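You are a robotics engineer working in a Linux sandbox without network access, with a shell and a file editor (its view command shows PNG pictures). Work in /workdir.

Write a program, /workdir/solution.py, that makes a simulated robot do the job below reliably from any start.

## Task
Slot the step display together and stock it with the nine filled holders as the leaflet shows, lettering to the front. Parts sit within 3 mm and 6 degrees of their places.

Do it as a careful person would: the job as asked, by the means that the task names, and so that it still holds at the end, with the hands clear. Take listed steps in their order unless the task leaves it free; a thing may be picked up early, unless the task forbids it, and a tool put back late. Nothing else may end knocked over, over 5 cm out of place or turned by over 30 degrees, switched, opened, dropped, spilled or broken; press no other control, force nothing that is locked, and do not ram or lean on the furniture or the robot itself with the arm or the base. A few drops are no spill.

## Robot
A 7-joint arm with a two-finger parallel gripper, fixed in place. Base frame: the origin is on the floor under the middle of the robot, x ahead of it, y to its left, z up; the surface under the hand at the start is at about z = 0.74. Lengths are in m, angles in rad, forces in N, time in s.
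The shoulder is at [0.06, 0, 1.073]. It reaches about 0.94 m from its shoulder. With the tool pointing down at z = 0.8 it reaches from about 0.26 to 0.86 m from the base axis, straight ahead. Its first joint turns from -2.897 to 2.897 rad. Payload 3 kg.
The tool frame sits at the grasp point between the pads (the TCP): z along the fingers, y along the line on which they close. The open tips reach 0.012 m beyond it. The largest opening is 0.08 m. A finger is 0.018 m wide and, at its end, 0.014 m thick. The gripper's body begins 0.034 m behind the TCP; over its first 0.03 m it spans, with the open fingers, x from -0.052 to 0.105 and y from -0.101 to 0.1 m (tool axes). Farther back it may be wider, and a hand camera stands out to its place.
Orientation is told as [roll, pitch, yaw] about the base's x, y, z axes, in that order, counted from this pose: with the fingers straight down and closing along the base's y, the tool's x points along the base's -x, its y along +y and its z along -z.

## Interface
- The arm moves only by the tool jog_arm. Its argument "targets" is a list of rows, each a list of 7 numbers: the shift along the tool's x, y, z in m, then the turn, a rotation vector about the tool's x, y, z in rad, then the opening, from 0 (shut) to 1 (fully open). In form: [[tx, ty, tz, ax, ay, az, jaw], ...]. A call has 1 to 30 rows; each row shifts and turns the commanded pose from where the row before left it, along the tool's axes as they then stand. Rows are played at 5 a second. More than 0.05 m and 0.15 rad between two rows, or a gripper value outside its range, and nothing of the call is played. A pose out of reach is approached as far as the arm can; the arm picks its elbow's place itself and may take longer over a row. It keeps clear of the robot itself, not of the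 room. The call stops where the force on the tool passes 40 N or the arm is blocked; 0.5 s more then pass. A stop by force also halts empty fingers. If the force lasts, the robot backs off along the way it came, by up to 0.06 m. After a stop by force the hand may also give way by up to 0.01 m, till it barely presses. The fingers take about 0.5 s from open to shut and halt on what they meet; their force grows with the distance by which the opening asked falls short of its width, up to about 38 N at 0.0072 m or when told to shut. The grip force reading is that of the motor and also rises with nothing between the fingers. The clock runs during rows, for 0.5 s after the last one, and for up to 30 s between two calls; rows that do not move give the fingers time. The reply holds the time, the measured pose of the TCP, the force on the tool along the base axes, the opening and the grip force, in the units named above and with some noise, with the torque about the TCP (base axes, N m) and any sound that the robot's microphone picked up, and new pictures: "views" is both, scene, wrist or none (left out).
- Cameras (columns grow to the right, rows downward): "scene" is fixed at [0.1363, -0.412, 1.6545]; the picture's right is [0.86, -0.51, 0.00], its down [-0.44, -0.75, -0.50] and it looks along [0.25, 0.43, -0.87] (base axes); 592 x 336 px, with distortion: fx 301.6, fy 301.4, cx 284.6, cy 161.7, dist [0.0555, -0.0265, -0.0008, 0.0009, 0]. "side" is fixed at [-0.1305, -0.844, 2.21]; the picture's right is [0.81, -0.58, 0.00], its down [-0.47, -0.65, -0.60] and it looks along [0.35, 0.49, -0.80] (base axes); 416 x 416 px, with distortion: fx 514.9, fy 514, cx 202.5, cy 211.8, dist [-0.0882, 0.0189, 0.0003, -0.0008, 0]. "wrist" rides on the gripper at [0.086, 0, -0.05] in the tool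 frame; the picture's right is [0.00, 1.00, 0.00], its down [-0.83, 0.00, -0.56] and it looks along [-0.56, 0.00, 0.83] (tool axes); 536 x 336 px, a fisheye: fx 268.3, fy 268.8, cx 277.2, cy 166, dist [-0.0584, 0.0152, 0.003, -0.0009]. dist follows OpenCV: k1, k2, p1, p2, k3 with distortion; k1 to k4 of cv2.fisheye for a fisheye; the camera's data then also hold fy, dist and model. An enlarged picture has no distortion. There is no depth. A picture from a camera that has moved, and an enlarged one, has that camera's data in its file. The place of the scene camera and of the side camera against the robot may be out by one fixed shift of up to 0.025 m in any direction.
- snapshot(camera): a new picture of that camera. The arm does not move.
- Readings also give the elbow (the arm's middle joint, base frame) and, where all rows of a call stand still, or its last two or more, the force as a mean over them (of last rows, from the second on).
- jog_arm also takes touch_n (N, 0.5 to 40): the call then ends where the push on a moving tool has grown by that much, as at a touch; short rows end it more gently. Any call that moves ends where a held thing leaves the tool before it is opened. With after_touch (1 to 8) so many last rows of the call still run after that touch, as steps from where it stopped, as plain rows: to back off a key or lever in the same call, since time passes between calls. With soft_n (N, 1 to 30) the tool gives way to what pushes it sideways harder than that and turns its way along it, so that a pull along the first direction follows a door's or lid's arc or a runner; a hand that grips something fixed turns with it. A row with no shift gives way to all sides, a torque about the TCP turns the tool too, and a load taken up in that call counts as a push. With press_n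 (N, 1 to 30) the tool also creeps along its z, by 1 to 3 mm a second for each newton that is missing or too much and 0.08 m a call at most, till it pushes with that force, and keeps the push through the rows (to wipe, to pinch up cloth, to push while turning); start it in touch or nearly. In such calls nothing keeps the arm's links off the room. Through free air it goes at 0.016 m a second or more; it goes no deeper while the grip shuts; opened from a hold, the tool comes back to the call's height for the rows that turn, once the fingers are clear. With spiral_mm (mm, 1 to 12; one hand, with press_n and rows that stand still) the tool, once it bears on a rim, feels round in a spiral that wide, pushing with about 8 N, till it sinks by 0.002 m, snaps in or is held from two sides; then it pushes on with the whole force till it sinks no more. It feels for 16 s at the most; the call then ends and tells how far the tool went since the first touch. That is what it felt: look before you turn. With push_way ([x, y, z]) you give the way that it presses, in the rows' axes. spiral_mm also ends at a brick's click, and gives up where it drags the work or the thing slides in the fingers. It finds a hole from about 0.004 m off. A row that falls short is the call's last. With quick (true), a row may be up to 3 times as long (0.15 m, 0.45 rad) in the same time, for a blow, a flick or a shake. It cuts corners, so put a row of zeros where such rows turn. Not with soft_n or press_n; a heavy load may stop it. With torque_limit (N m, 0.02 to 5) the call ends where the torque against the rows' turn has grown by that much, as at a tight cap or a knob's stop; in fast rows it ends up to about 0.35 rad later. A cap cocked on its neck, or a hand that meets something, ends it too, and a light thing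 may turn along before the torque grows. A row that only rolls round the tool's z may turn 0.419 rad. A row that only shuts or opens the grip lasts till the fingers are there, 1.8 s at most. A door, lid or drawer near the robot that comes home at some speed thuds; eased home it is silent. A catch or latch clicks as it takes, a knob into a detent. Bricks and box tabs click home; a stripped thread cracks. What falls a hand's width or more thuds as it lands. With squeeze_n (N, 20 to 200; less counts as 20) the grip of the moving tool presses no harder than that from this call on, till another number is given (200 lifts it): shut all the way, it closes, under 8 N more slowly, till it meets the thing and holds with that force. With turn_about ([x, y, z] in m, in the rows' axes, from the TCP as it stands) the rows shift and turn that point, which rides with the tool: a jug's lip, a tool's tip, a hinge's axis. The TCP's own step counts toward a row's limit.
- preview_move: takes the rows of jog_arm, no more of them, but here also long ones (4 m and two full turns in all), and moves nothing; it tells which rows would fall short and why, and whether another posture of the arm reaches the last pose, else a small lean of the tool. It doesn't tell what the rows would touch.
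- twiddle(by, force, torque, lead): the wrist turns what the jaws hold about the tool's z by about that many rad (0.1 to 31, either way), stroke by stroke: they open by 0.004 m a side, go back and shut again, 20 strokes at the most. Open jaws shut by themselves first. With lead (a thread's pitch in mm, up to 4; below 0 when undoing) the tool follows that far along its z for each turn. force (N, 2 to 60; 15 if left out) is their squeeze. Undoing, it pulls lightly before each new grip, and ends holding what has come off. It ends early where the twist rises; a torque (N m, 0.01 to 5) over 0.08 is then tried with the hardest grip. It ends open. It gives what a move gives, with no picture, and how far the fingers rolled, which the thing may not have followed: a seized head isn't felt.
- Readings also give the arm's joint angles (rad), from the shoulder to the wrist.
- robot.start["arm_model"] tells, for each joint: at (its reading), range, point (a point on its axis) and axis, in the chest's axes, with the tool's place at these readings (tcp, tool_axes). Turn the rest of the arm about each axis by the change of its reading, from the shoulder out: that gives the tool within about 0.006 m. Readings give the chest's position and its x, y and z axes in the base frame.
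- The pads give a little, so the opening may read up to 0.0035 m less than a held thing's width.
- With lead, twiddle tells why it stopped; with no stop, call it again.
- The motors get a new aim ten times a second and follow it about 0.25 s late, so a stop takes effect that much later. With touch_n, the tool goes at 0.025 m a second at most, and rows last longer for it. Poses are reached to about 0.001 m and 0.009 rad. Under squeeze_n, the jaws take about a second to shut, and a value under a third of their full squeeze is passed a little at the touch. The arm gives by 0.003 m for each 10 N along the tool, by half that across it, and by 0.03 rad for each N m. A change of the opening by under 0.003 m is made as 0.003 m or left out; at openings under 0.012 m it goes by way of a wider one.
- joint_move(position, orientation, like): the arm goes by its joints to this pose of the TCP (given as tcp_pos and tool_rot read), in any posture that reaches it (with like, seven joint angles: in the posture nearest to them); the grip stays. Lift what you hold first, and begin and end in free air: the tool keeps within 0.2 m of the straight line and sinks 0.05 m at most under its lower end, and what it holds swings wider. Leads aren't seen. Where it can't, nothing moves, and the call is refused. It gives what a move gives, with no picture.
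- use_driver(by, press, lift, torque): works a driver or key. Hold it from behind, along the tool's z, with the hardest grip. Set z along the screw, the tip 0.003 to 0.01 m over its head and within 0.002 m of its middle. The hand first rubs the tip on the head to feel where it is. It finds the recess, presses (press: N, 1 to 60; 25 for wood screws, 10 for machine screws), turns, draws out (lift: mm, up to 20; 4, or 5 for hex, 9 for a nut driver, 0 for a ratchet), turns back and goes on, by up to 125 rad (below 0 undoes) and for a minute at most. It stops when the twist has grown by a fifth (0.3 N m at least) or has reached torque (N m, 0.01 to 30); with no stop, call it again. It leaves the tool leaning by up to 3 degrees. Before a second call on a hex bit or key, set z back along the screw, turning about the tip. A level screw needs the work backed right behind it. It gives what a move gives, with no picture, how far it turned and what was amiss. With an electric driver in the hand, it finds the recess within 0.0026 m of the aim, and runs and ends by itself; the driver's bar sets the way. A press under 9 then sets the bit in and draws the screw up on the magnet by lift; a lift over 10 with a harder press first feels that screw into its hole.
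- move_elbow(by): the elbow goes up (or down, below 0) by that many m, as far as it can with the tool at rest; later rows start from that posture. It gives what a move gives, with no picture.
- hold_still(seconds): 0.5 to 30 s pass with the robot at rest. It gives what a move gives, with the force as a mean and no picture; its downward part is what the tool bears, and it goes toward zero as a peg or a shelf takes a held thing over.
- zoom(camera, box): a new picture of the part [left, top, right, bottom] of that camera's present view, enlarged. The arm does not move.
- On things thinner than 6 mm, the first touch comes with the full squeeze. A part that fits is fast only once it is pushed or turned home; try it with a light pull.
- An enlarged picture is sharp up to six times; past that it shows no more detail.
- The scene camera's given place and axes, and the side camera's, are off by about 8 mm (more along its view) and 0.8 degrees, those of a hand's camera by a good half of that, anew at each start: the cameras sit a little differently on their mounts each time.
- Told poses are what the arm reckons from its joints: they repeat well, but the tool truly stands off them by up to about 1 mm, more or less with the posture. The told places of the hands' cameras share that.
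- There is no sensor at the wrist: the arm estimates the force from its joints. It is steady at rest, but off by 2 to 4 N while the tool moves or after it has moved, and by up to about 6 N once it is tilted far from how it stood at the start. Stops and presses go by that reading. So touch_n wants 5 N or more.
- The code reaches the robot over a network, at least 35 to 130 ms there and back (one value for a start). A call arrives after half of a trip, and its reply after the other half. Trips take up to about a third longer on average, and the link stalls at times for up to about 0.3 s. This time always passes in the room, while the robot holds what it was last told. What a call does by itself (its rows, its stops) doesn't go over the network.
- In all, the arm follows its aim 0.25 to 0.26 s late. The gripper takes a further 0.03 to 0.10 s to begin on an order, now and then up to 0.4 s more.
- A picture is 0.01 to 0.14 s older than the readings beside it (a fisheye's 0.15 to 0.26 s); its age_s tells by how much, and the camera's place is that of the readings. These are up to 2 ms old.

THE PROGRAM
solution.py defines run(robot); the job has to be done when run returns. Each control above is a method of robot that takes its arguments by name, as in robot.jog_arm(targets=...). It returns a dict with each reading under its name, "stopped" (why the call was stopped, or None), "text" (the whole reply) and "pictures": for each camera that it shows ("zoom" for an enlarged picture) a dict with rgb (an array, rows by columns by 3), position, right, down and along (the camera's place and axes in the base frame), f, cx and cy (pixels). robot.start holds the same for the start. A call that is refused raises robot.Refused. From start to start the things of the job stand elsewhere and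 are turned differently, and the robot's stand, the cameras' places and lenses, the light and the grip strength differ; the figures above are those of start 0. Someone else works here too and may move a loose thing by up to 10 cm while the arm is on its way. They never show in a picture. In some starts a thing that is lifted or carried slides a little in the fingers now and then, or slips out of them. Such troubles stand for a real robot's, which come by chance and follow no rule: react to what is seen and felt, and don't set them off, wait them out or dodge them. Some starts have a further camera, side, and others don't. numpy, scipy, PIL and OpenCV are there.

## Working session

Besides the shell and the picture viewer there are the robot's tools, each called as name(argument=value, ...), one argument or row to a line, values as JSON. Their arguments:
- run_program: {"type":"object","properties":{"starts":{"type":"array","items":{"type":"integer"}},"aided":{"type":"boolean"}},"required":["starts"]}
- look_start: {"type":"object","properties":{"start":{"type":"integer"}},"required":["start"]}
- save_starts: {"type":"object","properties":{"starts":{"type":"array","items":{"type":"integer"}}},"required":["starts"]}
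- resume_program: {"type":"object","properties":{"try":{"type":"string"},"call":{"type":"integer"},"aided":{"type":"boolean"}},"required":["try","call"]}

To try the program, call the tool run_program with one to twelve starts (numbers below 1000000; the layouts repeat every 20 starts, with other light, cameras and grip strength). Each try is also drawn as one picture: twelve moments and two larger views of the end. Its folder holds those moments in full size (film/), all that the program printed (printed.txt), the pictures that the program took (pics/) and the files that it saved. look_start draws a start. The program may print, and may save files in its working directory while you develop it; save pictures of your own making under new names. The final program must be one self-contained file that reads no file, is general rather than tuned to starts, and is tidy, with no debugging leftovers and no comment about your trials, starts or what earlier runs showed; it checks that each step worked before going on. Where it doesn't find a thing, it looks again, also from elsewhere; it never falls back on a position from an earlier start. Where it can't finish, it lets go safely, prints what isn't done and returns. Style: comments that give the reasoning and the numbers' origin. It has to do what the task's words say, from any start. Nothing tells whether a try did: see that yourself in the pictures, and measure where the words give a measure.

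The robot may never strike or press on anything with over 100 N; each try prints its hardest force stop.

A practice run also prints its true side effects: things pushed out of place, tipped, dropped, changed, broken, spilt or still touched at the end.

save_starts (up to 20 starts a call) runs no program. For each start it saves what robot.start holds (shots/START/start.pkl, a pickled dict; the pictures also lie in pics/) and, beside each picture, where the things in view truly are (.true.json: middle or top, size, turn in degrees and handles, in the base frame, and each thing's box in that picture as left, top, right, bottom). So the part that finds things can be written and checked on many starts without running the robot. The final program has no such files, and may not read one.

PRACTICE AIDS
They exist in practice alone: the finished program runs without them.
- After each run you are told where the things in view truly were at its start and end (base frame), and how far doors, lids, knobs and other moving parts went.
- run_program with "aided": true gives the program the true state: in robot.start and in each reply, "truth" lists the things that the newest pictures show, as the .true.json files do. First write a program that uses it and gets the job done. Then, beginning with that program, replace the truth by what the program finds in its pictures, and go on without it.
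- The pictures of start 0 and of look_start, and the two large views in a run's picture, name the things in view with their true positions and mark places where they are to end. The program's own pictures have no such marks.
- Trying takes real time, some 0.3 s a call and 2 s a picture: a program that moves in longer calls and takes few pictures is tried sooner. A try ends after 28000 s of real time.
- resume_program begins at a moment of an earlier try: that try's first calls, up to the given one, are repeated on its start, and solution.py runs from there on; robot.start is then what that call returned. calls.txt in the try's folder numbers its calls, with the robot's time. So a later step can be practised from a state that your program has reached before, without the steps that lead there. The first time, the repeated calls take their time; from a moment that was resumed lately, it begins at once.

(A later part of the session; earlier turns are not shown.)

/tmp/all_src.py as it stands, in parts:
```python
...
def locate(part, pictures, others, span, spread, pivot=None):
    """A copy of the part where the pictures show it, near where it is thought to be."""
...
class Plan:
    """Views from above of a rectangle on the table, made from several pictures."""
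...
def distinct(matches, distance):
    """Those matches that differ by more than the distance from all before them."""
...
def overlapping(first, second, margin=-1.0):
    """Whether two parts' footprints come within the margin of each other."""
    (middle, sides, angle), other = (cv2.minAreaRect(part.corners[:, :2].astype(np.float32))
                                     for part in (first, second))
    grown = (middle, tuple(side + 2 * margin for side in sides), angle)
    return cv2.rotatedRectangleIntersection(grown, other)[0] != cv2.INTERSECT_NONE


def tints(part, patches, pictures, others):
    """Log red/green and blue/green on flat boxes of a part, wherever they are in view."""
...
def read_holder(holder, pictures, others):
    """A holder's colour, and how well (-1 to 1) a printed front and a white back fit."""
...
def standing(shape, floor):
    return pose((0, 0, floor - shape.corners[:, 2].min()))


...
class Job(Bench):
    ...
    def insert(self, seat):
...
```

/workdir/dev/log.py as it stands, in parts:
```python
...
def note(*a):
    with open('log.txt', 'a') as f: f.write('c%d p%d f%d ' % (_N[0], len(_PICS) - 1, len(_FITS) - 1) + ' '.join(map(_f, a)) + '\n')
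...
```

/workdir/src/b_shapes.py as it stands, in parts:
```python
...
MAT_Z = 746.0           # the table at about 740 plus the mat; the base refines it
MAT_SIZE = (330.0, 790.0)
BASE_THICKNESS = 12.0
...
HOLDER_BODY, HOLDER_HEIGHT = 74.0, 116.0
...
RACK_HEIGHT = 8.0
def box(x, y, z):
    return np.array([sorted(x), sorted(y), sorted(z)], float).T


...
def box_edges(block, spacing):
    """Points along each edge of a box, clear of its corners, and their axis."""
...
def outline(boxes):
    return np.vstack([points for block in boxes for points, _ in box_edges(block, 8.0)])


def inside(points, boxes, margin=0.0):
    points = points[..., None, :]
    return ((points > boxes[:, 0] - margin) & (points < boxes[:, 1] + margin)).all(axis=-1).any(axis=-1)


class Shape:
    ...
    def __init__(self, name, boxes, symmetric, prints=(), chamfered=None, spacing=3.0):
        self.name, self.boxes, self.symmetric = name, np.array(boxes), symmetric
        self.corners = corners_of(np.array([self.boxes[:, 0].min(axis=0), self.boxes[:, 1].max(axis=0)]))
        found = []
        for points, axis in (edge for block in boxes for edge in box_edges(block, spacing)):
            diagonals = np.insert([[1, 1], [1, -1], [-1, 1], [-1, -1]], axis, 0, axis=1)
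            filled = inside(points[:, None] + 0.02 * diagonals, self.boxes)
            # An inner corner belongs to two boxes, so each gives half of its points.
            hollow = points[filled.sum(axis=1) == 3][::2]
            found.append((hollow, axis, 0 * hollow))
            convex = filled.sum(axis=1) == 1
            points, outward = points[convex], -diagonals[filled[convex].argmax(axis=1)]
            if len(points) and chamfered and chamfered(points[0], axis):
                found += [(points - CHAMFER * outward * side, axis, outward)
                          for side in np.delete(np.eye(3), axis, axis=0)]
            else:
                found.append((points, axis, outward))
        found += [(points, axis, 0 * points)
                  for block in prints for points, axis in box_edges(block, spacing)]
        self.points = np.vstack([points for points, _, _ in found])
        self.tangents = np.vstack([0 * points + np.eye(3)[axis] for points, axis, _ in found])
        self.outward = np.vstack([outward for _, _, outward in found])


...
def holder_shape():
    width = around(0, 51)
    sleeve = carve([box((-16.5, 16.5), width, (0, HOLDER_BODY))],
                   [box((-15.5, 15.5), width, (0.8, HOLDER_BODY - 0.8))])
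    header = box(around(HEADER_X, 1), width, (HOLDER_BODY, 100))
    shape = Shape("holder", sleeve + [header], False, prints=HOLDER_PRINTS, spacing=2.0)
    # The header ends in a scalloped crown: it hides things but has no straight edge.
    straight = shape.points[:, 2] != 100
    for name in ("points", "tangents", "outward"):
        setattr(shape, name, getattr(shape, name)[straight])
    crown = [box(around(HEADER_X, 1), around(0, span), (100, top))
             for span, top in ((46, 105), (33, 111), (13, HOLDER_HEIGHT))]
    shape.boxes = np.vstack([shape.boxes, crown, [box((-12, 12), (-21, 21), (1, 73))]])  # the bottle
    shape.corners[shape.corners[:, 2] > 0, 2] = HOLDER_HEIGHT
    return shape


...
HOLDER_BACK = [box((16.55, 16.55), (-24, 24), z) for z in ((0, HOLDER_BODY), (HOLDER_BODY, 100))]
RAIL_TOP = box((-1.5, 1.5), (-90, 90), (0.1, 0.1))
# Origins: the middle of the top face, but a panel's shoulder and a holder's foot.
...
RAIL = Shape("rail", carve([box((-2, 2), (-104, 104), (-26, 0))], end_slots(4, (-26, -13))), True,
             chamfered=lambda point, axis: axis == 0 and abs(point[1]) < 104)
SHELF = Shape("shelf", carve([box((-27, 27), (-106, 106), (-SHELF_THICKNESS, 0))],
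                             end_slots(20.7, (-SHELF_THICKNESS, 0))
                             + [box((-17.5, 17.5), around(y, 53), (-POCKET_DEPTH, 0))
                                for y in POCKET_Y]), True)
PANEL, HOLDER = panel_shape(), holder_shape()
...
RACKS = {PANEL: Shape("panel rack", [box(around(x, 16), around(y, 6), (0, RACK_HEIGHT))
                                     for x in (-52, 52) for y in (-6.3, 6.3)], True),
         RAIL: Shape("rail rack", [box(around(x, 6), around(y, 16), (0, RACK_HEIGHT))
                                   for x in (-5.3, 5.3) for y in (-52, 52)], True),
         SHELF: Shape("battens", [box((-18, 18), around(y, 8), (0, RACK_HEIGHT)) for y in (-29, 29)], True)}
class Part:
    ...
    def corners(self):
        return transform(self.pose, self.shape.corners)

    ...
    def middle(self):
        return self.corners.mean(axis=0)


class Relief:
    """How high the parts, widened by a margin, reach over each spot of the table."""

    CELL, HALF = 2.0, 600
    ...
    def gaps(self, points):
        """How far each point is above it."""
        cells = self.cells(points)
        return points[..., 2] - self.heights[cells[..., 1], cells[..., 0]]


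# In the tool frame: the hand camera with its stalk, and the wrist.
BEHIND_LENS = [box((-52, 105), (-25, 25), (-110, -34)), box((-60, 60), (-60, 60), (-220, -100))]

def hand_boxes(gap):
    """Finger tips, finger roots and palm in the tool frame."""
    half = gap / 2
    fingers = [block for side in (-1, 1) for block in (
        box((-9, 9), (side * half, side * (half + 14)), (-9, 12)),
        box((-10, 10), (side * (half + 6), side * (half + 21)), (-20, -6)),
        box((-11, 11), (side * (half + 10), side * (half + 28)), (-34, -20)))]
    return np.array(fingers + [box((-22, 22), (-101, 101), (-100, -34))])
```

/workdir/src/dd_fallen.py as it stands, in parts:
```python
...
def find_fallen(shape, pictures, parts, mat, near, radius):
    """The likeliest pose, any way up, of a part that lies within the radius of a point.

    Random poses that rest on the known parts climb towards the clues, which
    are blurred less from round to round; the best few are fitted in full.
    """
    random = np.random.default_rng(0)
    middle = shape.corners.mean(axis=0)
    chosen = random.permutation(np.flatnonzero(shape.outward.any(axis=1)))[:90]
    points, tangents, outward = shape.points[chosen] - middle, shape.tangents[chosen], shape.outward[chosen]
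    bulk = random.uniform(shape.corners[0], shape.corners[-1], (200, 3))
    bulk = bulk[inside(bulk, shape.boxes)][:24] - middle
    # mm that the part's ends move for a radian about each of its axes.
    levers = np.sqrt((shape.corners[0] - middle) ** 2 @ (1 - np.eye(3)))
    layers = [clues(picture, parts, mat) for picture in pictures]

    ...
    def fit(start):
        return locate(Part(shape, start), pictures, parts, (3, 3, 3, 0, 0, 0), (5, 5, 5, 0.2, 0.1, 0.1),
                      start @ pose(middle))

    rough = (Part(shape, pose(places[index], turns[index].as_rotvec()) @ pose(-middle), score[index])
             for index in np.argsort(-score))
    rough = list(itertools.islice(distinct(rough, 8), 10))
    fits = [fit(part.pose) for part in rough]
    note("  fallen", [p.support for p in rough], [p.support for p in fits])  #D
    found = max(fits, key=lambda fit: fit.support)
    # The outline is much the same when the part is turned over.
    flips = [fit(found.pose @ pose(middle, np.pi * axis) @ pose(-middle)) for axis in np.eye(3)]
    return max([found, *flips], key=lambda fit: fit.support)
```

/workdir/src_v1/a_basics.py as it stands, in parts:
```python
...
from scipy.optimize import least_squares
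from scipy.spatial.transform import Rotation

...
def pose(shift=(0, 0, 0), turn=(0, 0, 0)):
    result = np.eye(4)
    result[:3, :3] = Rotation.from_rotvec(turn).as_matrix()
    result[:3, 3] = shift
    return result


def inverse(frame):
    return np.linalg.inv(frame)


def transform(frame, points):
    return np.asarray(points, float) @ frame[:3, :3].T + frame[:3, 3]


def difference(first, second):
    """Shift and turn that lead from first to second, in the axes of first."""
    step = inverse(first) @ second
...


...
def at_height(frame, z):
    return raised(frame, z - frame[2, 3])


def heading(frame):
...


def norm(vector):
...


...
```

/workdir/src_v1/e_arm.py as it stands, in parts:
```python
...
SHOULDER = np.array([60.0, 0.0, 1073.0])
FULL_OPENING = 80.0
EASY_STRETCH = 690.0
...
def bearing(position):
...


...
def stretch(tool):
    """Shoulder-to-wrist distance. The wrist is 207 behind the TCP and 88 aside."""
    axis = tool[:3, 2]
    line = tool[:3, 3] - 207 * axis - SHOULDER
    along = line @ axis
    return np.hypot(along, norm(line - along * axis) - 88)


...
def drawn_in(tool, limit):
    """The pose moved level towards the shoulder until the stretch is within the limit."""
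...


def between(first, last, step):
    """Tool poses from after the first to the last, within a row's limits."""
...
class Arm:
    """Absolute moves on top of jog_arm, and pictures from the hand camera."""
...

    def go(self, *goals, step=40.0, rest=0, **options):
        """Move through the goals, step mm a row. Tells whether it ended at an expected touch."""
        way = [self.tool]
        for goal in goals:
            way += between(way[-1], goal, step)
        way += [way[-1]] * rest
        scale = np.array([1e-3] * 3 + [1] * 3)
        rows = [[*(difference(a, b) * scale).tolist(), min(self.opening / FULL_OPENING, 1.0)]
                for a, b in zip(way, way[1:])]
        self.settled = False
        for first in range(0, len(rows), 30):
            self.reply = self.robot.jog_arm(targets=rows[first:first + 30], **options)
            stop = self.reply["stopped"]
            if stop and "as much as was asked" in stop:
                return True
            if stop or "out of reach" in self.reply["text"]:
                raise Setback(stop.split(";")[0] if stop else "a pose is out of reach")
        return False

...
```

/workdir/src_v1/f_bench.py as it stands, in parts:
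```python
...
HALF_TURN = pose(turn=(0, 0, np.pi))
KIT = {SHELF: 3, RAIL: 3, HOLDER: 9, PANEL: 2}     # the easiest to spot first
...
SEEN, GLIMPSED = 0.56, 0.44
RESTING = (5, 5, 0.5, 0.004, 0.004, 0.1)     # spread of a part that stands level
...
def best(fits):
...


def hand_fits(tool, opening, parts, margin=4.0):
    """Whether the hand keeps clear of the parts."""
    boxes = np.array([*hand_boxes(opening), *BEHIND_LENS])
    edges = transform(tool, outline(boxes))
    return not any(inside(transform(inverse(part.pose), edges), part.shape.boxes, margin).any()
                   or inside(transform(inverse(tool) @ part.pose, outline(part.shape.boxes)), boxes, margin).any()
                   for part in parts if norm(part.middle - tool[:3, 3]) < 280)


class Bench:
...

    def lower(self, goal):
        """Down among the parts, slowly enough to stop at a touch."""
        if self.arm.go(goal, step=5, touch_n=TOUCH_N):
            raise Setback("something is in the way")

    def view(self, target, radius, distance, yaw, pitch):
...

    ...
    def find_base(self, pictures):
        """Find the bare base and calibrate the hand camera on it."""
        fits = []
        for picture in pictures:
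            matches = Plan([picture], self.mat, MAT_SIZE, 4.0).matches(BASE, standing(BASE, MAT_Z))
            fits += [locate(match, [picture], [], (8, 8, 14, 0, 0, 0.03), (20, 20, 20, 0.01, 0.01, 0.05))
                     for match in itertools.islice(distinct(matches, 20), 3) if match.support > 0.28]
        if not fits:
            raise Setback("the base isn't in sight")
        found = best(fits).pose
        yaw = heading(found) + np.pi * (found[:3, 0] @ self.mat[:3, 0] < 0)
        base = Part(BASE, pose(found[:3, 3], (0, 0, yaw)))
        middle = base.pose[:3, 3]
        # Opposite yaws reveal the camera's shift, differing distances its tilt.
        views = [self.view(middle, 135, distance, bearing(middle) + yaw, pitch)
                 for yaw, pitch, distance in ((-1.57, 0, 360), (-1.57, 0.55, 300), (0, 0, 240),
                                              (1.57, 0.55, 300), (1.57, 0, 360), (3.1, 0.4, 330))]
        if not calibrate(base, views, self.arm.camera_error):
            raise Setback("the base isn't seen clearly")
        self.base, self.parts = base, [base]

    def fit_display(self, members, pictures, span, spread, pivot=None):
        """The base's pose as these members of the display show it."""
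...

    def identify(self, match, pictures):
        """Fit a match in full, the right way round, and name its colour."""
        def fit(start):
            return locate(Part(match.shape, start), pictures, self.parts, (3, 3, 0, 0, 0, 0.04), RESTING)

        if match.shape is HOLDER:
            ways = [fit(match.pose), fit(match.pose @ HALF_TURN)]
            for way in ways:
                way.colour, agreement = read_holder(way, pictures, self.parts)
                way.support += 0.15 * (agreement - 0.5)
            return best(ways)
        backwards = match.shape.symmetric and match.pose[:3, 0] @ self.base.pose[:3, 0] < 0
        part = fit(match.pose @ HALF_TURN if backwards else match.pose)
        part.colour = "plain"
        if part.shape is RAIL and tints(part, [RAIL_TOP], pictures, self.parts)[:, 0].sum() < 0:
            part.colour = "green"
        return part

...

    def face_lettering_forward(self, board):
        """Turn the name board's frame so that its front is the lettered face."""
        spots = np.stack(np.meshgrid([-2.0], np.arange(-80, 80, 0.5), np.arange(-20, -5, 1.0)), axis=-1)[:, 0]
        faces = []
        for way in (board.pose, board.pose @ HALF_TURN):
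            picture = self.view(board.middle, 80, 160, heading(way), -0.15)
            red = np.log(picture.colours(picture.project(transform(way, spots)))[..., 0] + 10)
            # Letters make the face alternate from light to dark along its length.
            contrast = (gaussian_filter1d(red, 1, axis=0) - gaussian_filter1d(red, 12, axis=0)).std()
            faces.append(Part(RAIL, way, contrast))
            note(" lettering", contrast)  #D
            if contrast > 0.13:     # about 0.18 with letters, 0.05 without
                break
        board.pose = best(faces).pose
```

```bash
cd /workdir && python3 - <<'E'
def edit(p,*pairs):
    s=open(p).read()
    for a,b in pairs:
        assert s.count(a)==1,(p,a,s.count(a))
        s=s.replace(a,b)
    open(p,'w').write(s)
open('dev/ed.py','w').write('''def edit(p,*pairs):
    p='/workdir/src/'+p; s=open(p).read()
    for a,b in pairs:
        assert s.count(a)==1,(p,a,s.count(a))
        s=s.replace(a,b)
    open(p,'w').write(s)
def span(p,first,last,new):
    p='/workdir/src/'+p; s=open(p).read(); i=s.index(first); j=s.index(last,i+1) if last else len(s)
    open(p,'w').write(s[:i]+new+s[j:])
''')
import sys; sys.path.insert(0,'dev')
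from ed import *
edit('b_shapes.py',
('''        found = []
        for points, axis in (edge''','''        self.middle, self.outline = self.corners.mean(axis=0), outline(self.boxes)
        found = []
        for points, axis in (edge'''),
('''    return np.vstack([points for block in boxes for points, _ in box_edges(block, 8.0)])''',
'''    """Points about 6 apart on the edges of boxes, for tests of clearance."""
    edges = [points for block in boxes for points, _ in box_edges(block, 6.0) if len(points) > 3]
    return np.vstack([*map(corners_of, boxes), *edges])'''),
('''    shape.corners[shape.corners[:, 2] > 0, 2] = HOLDER_HEIGHT
''','''    shape.corners[shape.corners[:, 2] > 0, 2] = HOLDER_HEIGHT
    shape.middle, shape.outline = shape.corners.mean(axis=0), outline(shape.boxes)
'''),
('''        return self.corners.mean(axis=0)
''','''        return self.corners.mean(axis=0)

    @property
    def tilt(self):
        return np.arccos(np.clip(self.pose[2, 2], -1, 1))
'''))
span('b_shapes.py','# In the tool frame: the hand camera','def hand_boxes','''# In the tool frame: the hand camera with its stalk, and the arm's last two links.
BEHIND_LENS = [box((-52, 105), (-25, 25), (-110, -34)), box((-60, 60), (-60, 60), (-220, -100)),
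               box((-80, 80), (-80, 80), (-280, -150))]


''')
edit('e_arm.py',
('''        way = [self.tool]
        for goal in goals:
            way += between(way[-1], goal, step)
        way += [way[-1]] * rest
        scale = np.array([1e-3] * 3 + [1] * 3)
        rows = [[*(difference(a, b) * scale).tolist(), min(self.opening / FULL_OPENING, 1.0)]
                for a, b in zip(way, way[1:])]
''','''        way = self.way(goals, step)
        rows = self.rows(way + [way[-1]] * rest)
'''),
('''    def go(self, *goals''','''    def way(self, goals, step):
        way = [self.tool]
        for goal in goals:
            way += between(way[-1], goal, step)
        return way

    def rows(self, way):
        scale = np.array([1e-3] * 3 + [1] * 3)
        return [[*(difference(a, b) * scale).tolist(), min(self.opening / FULL_OPENING, 1.0)]
                for a, b in zip(way, way[1:])]

    def reaches(self, *goals):
        """Whether the arm could go through the goals from where it is."""
        way = self.way(goals, 200.0)
        stride = len(way) // 20 + 1
        kept = [tool for index, tool in enumerate(way)
                if index % stride == 0 or any(np.allclose(tool, goal) for goal in goals)]
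        text = self.robot.preview_move(targets=self.rows(kept))["text"]
        note("   preview", text[:300].replace("\\n", " "))  #D
        return "short" not in text

    def go(self, *goals'''))
span('f_bench.py','def hand_fits','    def lower(self','''def hand_outline(opening):
    return outline([*hand_boxes(opening), *BEHIND_LENS])


def hand_fits(tool, opening, parts, margin):
    """Whether the hand keeps clear of the parts."""
    boxes = np.array([*hand_boxes(opening), *BEHIND_LENS])
    edges = transform(tool, hand_outline(opening))
    return not any(inside(transform(inverse(part.pose), edges), part.shape.boxes, margin).any()
                   or inside(transform(inverse(tool) @ part.pose, part.shape.outline), boxes, margin).any()
                   for part in parts if norm(part.middle - tool[:3, 3]) < 350)


def cheapest_way(costs, heights, first, last):
    """The cells of the cheapest way across a grid of stages, rows and columns.

    A step costs its length, the climb (in cells) included, times the cell's cost.
    """
    index, graph = np.arange(costs.size).reshape(costs.shape), 0
    for move in itertools.product((0, 1), (-1, 0, 1), (-1, 0, 1)):
        here = index[tuple(slice(max(-by, 0), size - max(by, 0)) for by, size in zip(move, index.shape))].ravel()
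        there = here + np.dot(move, index.strides) // index.itemsize
        length = norm(move) + abs(heights.flat[there] - heights.flat[here])
        graph = graph + csr_matrix((length * costs.flat[there], (here, there)), (costs.size, costs.size))
    before = dijkstra(graph, indices=index[first], return_predecessors=True)[1]
    way = [index[last]]
    while before[way[-1]] >= 0:
        way.append(before[way[-1]])
    return np.unravel_index(way[::-1], costs.shape)


class Bench:
    """What is on the mat, and how to look at it and move over it."""

    def __init__(self, robot):
        self.robot, self.arm = robot, Arm(robot)
        self.mat, self.base, self.parts = None, None, []
        self.lost = []                          # parts to be looked for, as last seen
        self.held, self.grip = None, None       # a part, and its pose in the tool frame

    @property
    def floor(self):
        return self.base.pose[2, 3] - BASE_THICKNESS if self.base else MAT_Z

    @property
    def seated(self):
        return [part for part in self.parts if part.seat]

    @property
    def loose(self):
        return [part for part in self.parts if part.shape in KIT and not part.seat]

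    def without(self, *parts):
        return [other for other in self.parts if other not in parts]

    def lose(self, part):
        self.parts, part.seat = self.without(part), None
        self.lost.append(part)

    def on_mat(self, points, margin):
        return (abs(transform(inverse(self.mat), points)[..., :2]) < np.divide(MAT_SIZE, 2) - margin).all(axis=-1)

    def mat_grid(self, spacing, border):
        axes = [np.arange(-side / 2 - border, side / 2 + border, spacing) for side in MAT_SIZE]
        cells = np.stack(np.meshgrid(*axes, [0], indexing="ij"), axis=-1)[:, :, 0]
        return transform(at_height(self.mat, 0), cells)

    def travel(self, goal):
        """Up, across and down with 20 to spare, pausing at the corners so that they aren't cut."""
        relief, hand = Relief(self.parts, self.floor, 20), hand_outline(max(self.arm.opening, self.arm.gap))

        def clear_height(tool):
            return tool[2, 3] + 20 - relief.gaps(transform(tool, hand)).min()

        start, goal = self.arm.tool, at_height(goal, max(goal[2, 3], clear_height(goal)))
        limit = max(stretch(start), stretch(goal), EASY_STRETCH)
        height = max(clear_height(drawn_in(tool, limit)) for tool in [start, *between(start, goal, 20)])
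        up, over = (at_height(tool, max(height, tool[2, 3])) for tool in (start, goal))
        limit = max(stretch(up), stretch(over), EASY_STRETCH)
        self.arm.go(up, up, *(drawn_in(tool, limit) for tool in between(up, over, 36)), over, goal)

    def carry(self, goal):
        """Bring the loaded tool over a goal by the way on which the load would fall least far.

        The load keeps 24 above things, as it may slide down by about 20.
        """
        start, shape, others = self.arm.tool, self.held.shape, self.without(self.held)
        middle = transform(self.grip, shape.middle)
        load = transform(self.grip, shape.outline) - middle
        hand = hand_outline(self.arm.gap) - middle
        grid = self.mat_grid(10, 100)
        exact, widened = Relief(others, self.floor), Relief(others, self.floor, 10)
        stages = [pose(-tool[:3, 3]) @ tool for tool in [start, *between(start, goal, np.inf)]]
        heights, costs = np.zeros((2, len(stages), *grid.shape[:2]))
        limit = max(stretch(start), stretch(goal), EASY_STRETCH)
        for stage, height, cost in zip(stages, heights, costs):
            height[:] = np.maximum(*(spare - widened.gaps(grid[:, :, None] + transform(stage, points)).min(axis=2)
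                                     for points, spare in ((load, 24), (hand, 10))))
            fall = height + exact.gaps(grid[:, :, None] + transform(stage, load) * (1, 1, 0)).max(axis=2)
            tools = np.tile(stage @ pose(-middle), (*height.shape, 1, 1))
            tools[..., :3, 3] += grid + height[..., None] * (0, 0, 1)
            cost[:] = (fall + transform(stage, load)[:, 2].min() + 100 * ~self.on_mat(grid, 30)
                       + 100 * np.maximum(stretch(tools) - limit, 0))
        first, last = (np.unravel_index(norm((grid - transform(tool, middle))[..., :2]).argmin(), grid.shape[:2])
                       for tool in (start, goal))
        cells = cheapest_way(costs, heights / 10, (0, *first), (len(stages) - 1, *last))
        way = [pose(grid[row, column]) @ stages[stage] @ pose(-middle) for stage, row, column in zip(*cells)]
        levels = heights[cells] + [tool[2, 3] for tool in way]
        levels[[0, -1]] = np.maximum(levels[[0, -1]], (start[2, 3], goal[2, 3]))
        # The way climbs before it goes on, and has no dips.
        levels = np.minimum(np.maximum.accumulate(levels), np.maximum.accumulate(levels[::-1])[::-1])
        way = map(at_height, [start, *way[1:-1], goal], maximum_filter(levels, 3))
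        note("  carry", len(levels), levels.max() - self.floor)  #D
        self.arm.go(*way, at_height(goal, levels[-1]), step=20)

''')
edit('e_arm.py',('''    axis = tool[:3, 2]
    line = tool[:3, 3] - 207 * axis - SHOULDER
    along = line @ axis
    return np.hypot(along, norm(line - along * axis) - 88)''','''    axis = tool[..., :3, 2]
    line = tool[..., :3, 3] - 207 * axis - SHOULDER
    return np.hypot((line * axis).sum(axis=-1), norm(np.cross(line, axis)) - 88)'''))
edit('a_basics.py',('''from scipy.spatial''','''from scipy.sparse import csr_matrix
from scipy.sparse.csgraph import dijkstra
from scipy.spatial'''))
edit('f_bench.py',
('''        self.base, self.parts = base, [base]
''','''        self.base, self.parts = base, [base]
        self.mat = pose((*self.mat[:2, 3], self.floor), (0, 0, heading(self.mat)))
'''),
('Plan([picture], self.mat, MAT_SIZE, 4.0)','Plan([picture], self.mat, np.add(MAT_SIZE, 30), 4.0)'))
span('f_bench.py','    def identify','    def face_lettering','''    def identify(self, ways, pictures):
        """Choose among fits of one part, put its front to the front and name its colour."""
        if ways[0].shape is HOLDER:
            for way in ways:
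                way.colour, agreement = read_holder(way, pictures, self.parts)
                way.support += 0.15 * (agreement - 0.5)
            return best(ways)
        part = best(ways)
        if part.shape.symmetric and part.pose[:3, 1] @ self.base.pose[:3, 1] < 0:
            part.pose = part.pose @ HALF_TURN
        green = part.shape is RAIL and tints(part, RAIL_FACES, pictures, self.parts)[:, 0].sum() < 0
        part.colour = "green" if green else "plain"
        return part

    def survey(self, pictures):
        """Find the parts that haven't been seen yet: first those that are plain to see, then the rest."""
        plan = Plan(pictures, self.mat, np.add(MAT_SIZE, 180), 2.0)
        doubtful, known = [], self.loose
        for shape in filter(self.missing, KIT):
            matches = plan.matches(shape, standing(shape, self.floor + RACK_HEIGHT * (shape is SHELF)))
            for match in itertools.islice(distinct(filter(self.vacant, matches), 8), self.missing(shape) + 12):
                ways = [match.pose, match.pose @ HALF_TURN][:1 + (shape is HOLDER)]
                part = self.identify([locate(Part(shape, way), pictures, self.parts, (3, 3, 0, 0, 0, 0.04), RESTING)
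                                      for way in ways], pictures)
                note("  found", shape.name, part.colour, match.support, part.support, difference(self.base.pose, part.pose))  #D
                (self.parts if part.support > SEEN else doubtful).append(part)
                if not self.missing(shape):
                    break
        for part in sorted(doubtful, key=lambda part: -part.support):
            if part.support > GLIMPSED and self.missing(part.shape) and self.vacant(part):
                self.parts.append(part)
        self.parts += [Part(RACKS[part.shape], at_height(part.pose, self.floor))
                       for part in self.loose if part.shape in RACKS and part not in known]

    def missing(self, shape):
        return KIT[shape] - sum(part.shape is shape for part in self.parts + self.lost)

    def vacant(self, match):
        return not any(overlapping(match, part) for part in self.parts)

    def search(self, shape, spot, turn):
        """Look from four sides for a part that lies any way up near a spot, and again where it seems to be."""
        for radius in (150, 80):
            spot = np.r_[spot[:2], np.clip(spot[2], self.floor, self.floor + 60)]
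            pictures = [self.view(spot, radius + 50, radius + 180, bearing(spot) + turn + yaw, pitch)
                        for yaw, pitch in ((-1.4, -0.05), (0, 0.42), (0, -0.1), (1.5, -0.05))]
            part = self.identify(find_fallen(shape, pictures, self.parts, self.mat, spot, radius), pictures)
            note(" SEARCH", shape.name, part.colour, part.support, transform(inverse(self.base.pose), part.middle), part.pose[2, :3], part.middle)  #D
            spot = part.middle
        return part

''')
edit('b_shapes.py',('RAIL_TOP = box((-1.5, 1.5), (-90, 90), (0.1, 0.1))','RAIL_FACES = [box((-1.5, 1.5), (-90, 90), (0.1, 0.1))] + [box((x, x), (-90, 90), (-26, 0)) for x in (-2.1, 2.1)]'))
edit('dd_fallen.py',('''    flips = [fit(found.pose @ pose(middle, np.pi * axis) @ pose(-middle)) for axis in np.eye(3)]
    return max([found, *flips], key=lambda fit: fit.support)''','''    return [found] + [fit(found.pose @ pose(middle, np.pi * axis) @ pose(-middle)) for axis in np.eye(3)]'''),
('The likeliest pose, any way up,','The likeliest fits, any way up,'),
('middle = shape.corners.mean(axis=0)','middle = shape.middle'))
E
```

```text
(no output)
```

```bash
cd /workdir && ls -la . src src_v1 dev && wc -l src/*.py && cat dev/mk.sh
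```

```text
.:
total 108
drwxr-xr-x 10 agent agent  4096 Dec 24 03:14 .
drwxr-xr-x 22 root  root   4096 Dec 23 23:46 ..
drwxr-xr-x  2 agent agent  4096 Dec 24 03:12 __pycache__
drwxr-xr-x  2 agent agent  4096 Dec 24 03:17 dev
drwxr-xr-x  2 agent agent  4096 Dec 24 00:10 pics
drwxr-xr-x 58 agent agent  4096 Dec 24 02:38 runs
drwxr-xr-x 22 agent agent  4096 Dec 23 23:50 shots
-rw-r--r--  1 agent agent 66891 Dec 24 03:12 solution.py
drwxr-xr-x  2 agent agent  4096 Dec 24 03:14 src
drwxr-xr-x  2 agent agent  4096 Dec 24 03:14 src_v1
drwxr-xr-x  3 agent agent  4096 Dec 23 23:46 start0

dev:
total 80
drwxr-xr-x  2 agent agent 4096 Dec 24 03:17 .
drwxr-xr-x 10 agent agent 4096 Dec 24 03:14 ..
-rw-r--r--  1 agent agent 1270 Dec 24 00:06 collect.py
-rw-r--r--  1 agent agent 2493 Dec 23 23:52 common.py
-rw-r--r--  1 agent agent 1452 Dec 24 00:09 data.py
-rw-r--r--  1 agent agent  348 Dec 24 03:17 ed.py
-rw-r--r--  1 agent agent 1724 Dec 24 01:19 exp1.py
-rw-r--r--  1 agent agent 2908 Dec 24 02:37 exp2.py
-rw-r--r--  1 agent agent  765 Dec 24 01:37 fake.py
-rw-r--r--  1 agent agent  738 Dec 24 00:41 fine.py
-rw-r--r--  1 agent agent 4297 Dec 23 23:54 geo.py
-rw-r--r--  1 agent agent  594 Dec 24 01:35 hold.py
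-rw-r--r--  1 agent agent 1793 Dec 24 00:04 ik.py
-rwxr-xr-x  1 agent agent  149 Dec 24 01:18 lg
-rw-r--r--  1 agent agent 2528 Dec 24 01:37 log.py
-rwxr-xr-x  1 agent agent  126 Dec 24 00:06 mk.sh
-rw-r--r--  1 agent agent  899 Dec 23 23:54 mont.py
-rwxr-xr-x  1 agent agent   78 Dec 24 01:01 py
-rw-r--r--  1 agent agent  926 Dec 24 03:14 rep.py

src:
total 100
drwxr-xr-x  2 agent agent  4096 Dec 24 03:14 .
drwxr-xr-x 10 agent agent  4096 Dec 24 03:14 ..
-rw-r--r--  1 agent agent  1691 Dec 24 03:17 a_basics.py
-rw-r--r--  1 agent agent 10639 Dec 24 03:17 b_shapes.py
-rw-r--r--  1 agent agent  2241 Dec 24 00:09 c_camera.py
-rw-r--r--  1 agent agent 16079 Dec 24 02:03 d_vision.py
-rw-r--r--  1 agent agent  6150 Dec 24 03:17 dd_fallen.py
-rw-r--r--  1 agent agent  8265 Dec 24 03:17 e_arm.py
-rw-r--r--  1 agent agent 15331 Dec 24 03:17 f_bench.py
-rw-r--r--  1 agent agent 17332 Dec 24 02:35 g_job.py

src_v1:
total 84
drwxr-xr-x  2 agent agent  4096 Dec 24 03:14 .
drwxr-xr-x 10 agent agent  4096 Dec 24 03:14 ..
-rw-r--r--  1 agent agent  1613 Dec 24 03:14 a_basics.py
-rw-r--r--  1 agent agent  8498 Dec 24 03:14 b_shapes.py
-rw-r--r--  1 agent agent  2241 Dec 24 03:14 c_camera.py
-rw-r--r--  1 agent agent 16079 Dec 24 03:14 d_vision.py
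-rw-r--r--  1 agent agent  7632 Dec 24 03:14 e_arm.py
-rw-r--r--  1 agent agent 10968 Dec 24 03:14 f_bench.py
-rw-r--r--  1 agent agent 17332 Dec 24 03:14 g_job.py
   66 src/a_basics.py
  230 src/b_shapes.py
   50 src/c_camera.py
  300 src/d_vision.py
  101 src/dd_fallen.py
  199 src/e_arm.py
  278 src/f_bench.py
  331 src/g_job.py
 1555 total
#!/bin/bash
# usage: mk.sh [dev suffix files]
cd /workdir; cat src/*.py "$@" > solution.py; python3 -m py_compile solution.py
```

```bash
cd /workdir && cat src/a_basics.py src/b_shapes.py
```

```text
"""Slot the step display together and stock it, as its leaflet shows."""
import copy
import itertools

import cv2
import numpy as np
from scipy.ndimage import gaussian_filter1d, maximum_filter
from scipy.optimize import least_squares
from scipy.sparse import csr_matrix
from scipy.sparse.csgraph import dijkstra
from scipy.spatial.transform import Rotation

# ------------------------------------------------------------------ poses
# Lengths are in mm and angles in rad; a pose is a 4 x 4 matrix.


def pose(shift=(0, 0, 0), turn=(0, 0, 0)):
    result = np.eye(4)
    result[:3, :3] = Rotation.from_rotvec(turn).as_matrix()
    result[:3, 3] = shift
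    return result


def inverse(frame):
    return np.linalg.inv(frame)


def transform(frame, points):
    return np.asarray(points, float) @ frame[:3, :3].T + frame[:3, 3]


def difference(first, second):
    """Shift and turn that lead from first to second, in the axes of first."""
    step = inverse(first) @ second
    return np.r_[step[:3, 3], Rotation.from_matrix(step[:3, :3]).as_rotvec()]


def nudged(frame, step):
    return frame @ pose(step[:3], step[3:])


def raised(frame, height):
    return pose((0, 0, height)) @ frame


def at_height(frame, z):
    return raised(frame, z - frame[2, 3])


def heading(frame):
    return np.arctan2(-frame[0, 1], frame[1, 1])


def norm(vector):
    return np.linalg.norm(vector, axis=-1)


FINGERS_DOWN = np.diag([-1.0, 1.0, -1.0, 1.0])


def tool_pose(position, yaw, pitch=0.0, roll=0.0):
    """At yaw 0 the camera is on the -x side; a positive pitch lifts it."""
    turn = Rotation.from_euler("xyz", [roll, pitch, yaw]).as_rotvec()
    return pose(position, turn) @ FINGERS_DOWN


# ------------------------------------------------------------------- parts
# The kit's sizes, measured in calibrated pictures. In each part's own frame
# z is up and x points to the back of the finished display.

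MAT_Z = 746.0           # the table at about 740 plus the mat; the base refines it
MAT_SIZE = (330.0, 790.0)
BASE_THICKNESS = 12.0
PANEL_Y = 93.0          # slots, rail notches and shelf slots, from the middle
STEP_X = (-56.0, 0.0, 56.0)
STEP_Z = (30.0, 58.0, 86.0)
NOTCH_X = -19.0         # a rail's notch, from the middle of its step
POCKET_Y = (-58.0, 0.0, 58.0)
POCKET_DEPTH = 4.5
SHELF_THICKNESS = 9.0
HEADER_X = 16.0         # the plane of a holder's header card
HOLDER_BODY, HOLDER_HEIGHT = 74.0, 116.0
CHAMFER = 0.9
RACK_HEIGHT = 8.0


def box(x, y, z):
    return np.array([sorted(x), sorted(y), sorted(z)], float).T


def corners_of(block):
    return np.array(list(itertools.product(*block.T)))


def around(middle, width):
    return middle - width / 2, middle + width / 2


def carve(blocks, holes):
    """The boxes that are left of the blocks once the holes are cut."""
    for hole in holes:
        pieces = []
        for block in blocks:
            if (hole[0] >= block[1]).any() or (hole[1] <= block[0]).any():
                pieces.append(block)
                continue
            rest = block.copy()
            for axis, side in itertools.product(range(3), range(2)):
                if rest[0, axis] < hole[side, axis] < rest[1, axis]:
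                    pieces.append(rest.copy())
                    pieces[-1][1 - side, axis] = rest[side, axis] = hole[side, axis]
        blocks = pieces
    return blocks


def box_edges(block, spacing):
    """Points along each edge of a box, clear of its corners, and their axis."""
    for axis in range(3):
        length = block[1, axis] - block[0, axis]
        if length < 3:
            continue
        others = [other for other in range(3) if other != axis]
        along = np.linspace(block[0, axis] + 1.4, block[1, axis] - 1.4,
                            max(int(length / spacing), 3))
        for corner in set(itertools.product(*block[:, others].T)):
            points = np.empty((len(along), 3))
            points[:, axis], points[:, others] = along, corner
            yield points, axis


def outline(boxes):
    """Points about 6 apart on the edges of boxes, for tests of clearance."""
    edges = [points for block in boxes for points, _ in box_edges(block, 6.0) if len(points) > 3]
    return np.vstack([*map(corners_of, boxes), *edges])


def inside(points, boxes, margin=0.0):
    points = points[..., None, :]
    return ((points > boxes[:, 0] - margin) & (points < boxes[:, 1] + margin)).all(axis=-1).any(axis=-1)


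class Shape:
    """A solid made of boxes, with points on the edges that a camera can see.

    outward points diagonally out of the solid at each such edge. A print is
    a flat box whose outline shows. chamfered(points, axis) picks the edges
    that show as two lines.
    """

    def __init__(self, name, boxes, symmetric, prints=(), chamfered=None, spacing=3.0):
        self.name, self.boxes, self.symmetric = name, np.array(boxes), symmetric
        self.corners = corners_of(np.array([self.boxes[:, 0].min(axis=0), self.boxes[:, 1].max(axis=0)]))
        self.middle, self.outline = self.corners.mean(axis=0), outline(self.boxes)
        found = []
        for points, axis in (edge for block in boxes for edge in box_edges(block, spacing)):
            diagonals = np.insert([[1, 1], [1, -1], [-1, 1], [-1, -1]], axis, 0, axis=1)
            filled = inside(points[:, None] + 0.02 * diagonals, self.boxes)
            # An inner corner belongs to two boxes, so each gives half of its points.
            hollow = points[filled.sum(axis=1) == 3][::2]
            found.append((hollow, axis, 0 * hollow))
            convex = filled.sum(axis=1) == 1
            points, outward = points[convex], -diagonals[filled[convex].argmax(axis=1)]
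            if len(points) and chamfered and chamfered(points[0], axis):
                found += [(points - CHAMFER * outward * side, axis, outward)
                          for side in np.delete(np.eye(3), axis, axis=0)]
            else:
                found.append((points, axis, outward))
        found += [(points, axis, 0 * points)
                  for block in prints for points, axis in box_edges(block, spacing)]
        self.points = np.vstack([points for points, _, _ in found])
        self.tangents = np.vstack([0 * points + np.eye(3)[axis] for points, axis, _ in found])
        self.outward = np.vstack([outward for _, _, outward in found])


def joined(placed):
    """One shape from several, each given with its offset."""
    whole = copy.copy(placed[0][0])
    for name, share in (("boxes", 1), ("points", 1), ("corners", 1), ("tangents", 0), ("outward", 0)):
        setattr(whole, name, np.concatenate([getattr(shape, name) + share * offset for shape, offset in placed]))
    return whole


def end_slots(length, z):
    return [box(around(0, length), around(y, 6.7), z) for y in (-PANEL_Y, PANEL_Y)]


def panel_shape():
    ply = around(0, 6)
    steps = list(zip(STEP_X, STEP_Z))
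    blocks = [box(around(x, 56), ply, (0, z)) for x, z in steps]
    notches = [box(around(x + NOTCH_X, 4.7), ply, (z - 13, z)) for x, z in steps]
    tabs = [box(around(x, 20), ply, (z, z + 8.5)) for x, z in steps]
    tabs.append(box(around(0, 140), ply, (-8, 0)))
    # Tabs and notches have lead-ins; the steps' own corners are square.
    return Shape("side panel", carve(blocks, notches) + tabs, False, spacing=2.0,
                 chamfered=lambda point, axis: axis == 1 and abs(point[0]) not in (28, 84))


def holder_shape():
    width = around(0, 51)
    sleeve = carve([box((-16.5, 16.5), width, (0, HOLDER_BODY))],
                   [box((-15.5, 15.5), width, (0.8, HOLDER_BODY - 0.8))])
    header = box(around(HEADER_X, 1), width, (HOLDER_BODY, 100))
    shape = Shape("holder", sleeve + [header], False, prints=HOLDER_PRINTS, spacing=2.0)
    # The header ends in a scalloped crown: it hides things but has no straight edge.
    straight = shape.points[:, 2] != 100
    for name in ("points", "tangents", "outward"):
        setattr(shape, name, getattr(shape, name)[straight])
    crown = [box(around(HEADER_X, 1), around(0, span), (100, top))
             for span, top in ((46, 105), (33, 111), (13, HOLDER_HEIGHT))]
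    shape.boxes = np.vstack([shape.boxes, crown, [box((-12, 12), (-21, 21), (1, 73))]])  # the bottle
    shape.corners[shape.corners[:, 2] > 0, 2] = HOLDER_HEIGHT
    shape.middle, shape.outline = shape.corners.mean(axis=0), outline(shape.boxes)
    return shape


# The coloured fields on a holder's top, front and header.
HOLDER_PRINTS = [box((-12.1, 12.1), (-22, 22), (74.1, 74.1)),
                 box((-16.55, -16.55), (-22, 22), (3, 71)),
                 box((15.45, 15.45), (-22, 22), (74.1, 105.4))]
HOLDER_BACK = [box((16.55, 16.55), (-24, 24), z) for z in ((0, HOLDER_BODY), (HOLDER_BODY, 100))]
RAIL_FACES = [box((-1.5, 1.5), (-90, 90), (0.1, 0.1))] + [box((x, x), (-90, 90), (-26, 0)) for x in (-2.1, 2.1)]
# Origins: the middle of the top face, but a panel's shoulder and a holder's foot.
BASE = Shape("base", carve([box((-92, 92), (-112, 112), (-BASE_THICKNESS, 0))],
                           end_slots(140.7, (-9, 0))), True)
RAIL = Shape("rail", carve([box((-2, 2), (-104, 104), (-26, 0))], end_slots(4, (-26, -13))), True,
             chamfered=lambda point, axis: axis == 0 and abs(point[1]) < 104)
SHELF = Shape("shelf", carve([box((-27, 27), (-106, 106), (-SHELF_THICKNESS, 0))],
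                             end_slots(20.7, (-SHELF_THICKNESS, 0))
                             + [box((-17.5, 17.5), around(y, 53), (-POCKET_DEPTH, 0))
                                for y in POCKET_Y]), True)
PANEL, HOLDER = panel_shape(), holder_shape()
# Panels and rails come standing between small blocks, shelves lying on battens.
RACKS = {PANEL: Shape("panel rack", [box(around(x, 16), around(y, 6), (0, RACK_HEIGHT))
                                     for x in (-52, 52) for y in (-6.3, 6.3)], True),
         RAIL: Shape("rail rack", [box(around(x, 6), around(y, 16), (0, RACK_HEIGHT))
                                   for x in (-5.3, 5.3) for y in (-52, 52)], True),
         SHELF: Shape("battens", [box((-18, 18), around(y, 8), (0, RACK_HEIGHT)) for y in (-29, 29)], True)}


class Part:
    def __init__(self, shape, where, support=0.0):
        self.shape, self.pose, self.support = shape, where, support
        self.colour = None
        self.seat = None    # its place in the base's frame, once it sits there

    @property
    def corners(self):
        return transform(self.pose, self.shape.corners)

    @property
    def middle(self):
        return self.corners.mean(axis=0)

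    @property
    def tilt(self):
        return np.arccos(np.clip(self.pose[2, 2], -1, 1))


class Relief:
    """How high the parts, widened by a margin, reach over each spot of the table."""

    CELL, HALF = 2.0, 600

    def __init__(self, parts, floor, margin=0.0):
        heights = np.full((2 * self.HALF, 2 * self.HALF), floor, np.float32)
        blocks = [transform(part.pose, corners_of(block)) for part in parts for block in part.shape.boxes]
        for corners in sorted(blocks, key=lambda corners: corners[:, 2].max()):
            cv2.fillConvexPoly(heights, cv2.convexHull(self.cells(corners)), corners[:, 2].max())
        width = 2 * round(margin / self.CELL) + 1
        self.heights = cv2.dilate(heights, cv2.getStructuringElement(cv2.MORPH_ELLIPSE, (width, width)))

    def cells(self, points):
        return np.clip(points[..., :2] / self.CELL + self.HALF + 0.5, 0, 2 * self.HALF - 1).astype(np.int32)

    def gaps(self, points):
        """How far each point is above it."""
        cells = self.cells(points)
        return points[..., 2] - self.heights[cells[..., 1], cells[..., 0]]


# In the tool frame: the hand camera with its stalk, and the arm's last two links.
BEHIND_LENS = [box((-52, 105), (-25, 25), (-110, -34)), box((-60, 60), (-60, 60), (-220, -100)),
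               box((-80, 80), (-80, 80), (-280, -150))]


def hand_boxes(gap):
    """Finger tips, finger roots and palm in the tool frame."""
    half = gap / 2
    fingers = [block for side in (-1, 1) for block in (
        box((-9, 9), (side * half, side * (half + 14)), (-9, 12)),
        box((-10, 10), (side * (half + 6), side * (half + 21)), (-20, -6)),
        box((-11, 11), (side * (half + 10), side * (half + 28)), (-34, -20)))]
    return np.array(fingers + [box((-22, 22), (-101, 101), (-100, -34))])
```

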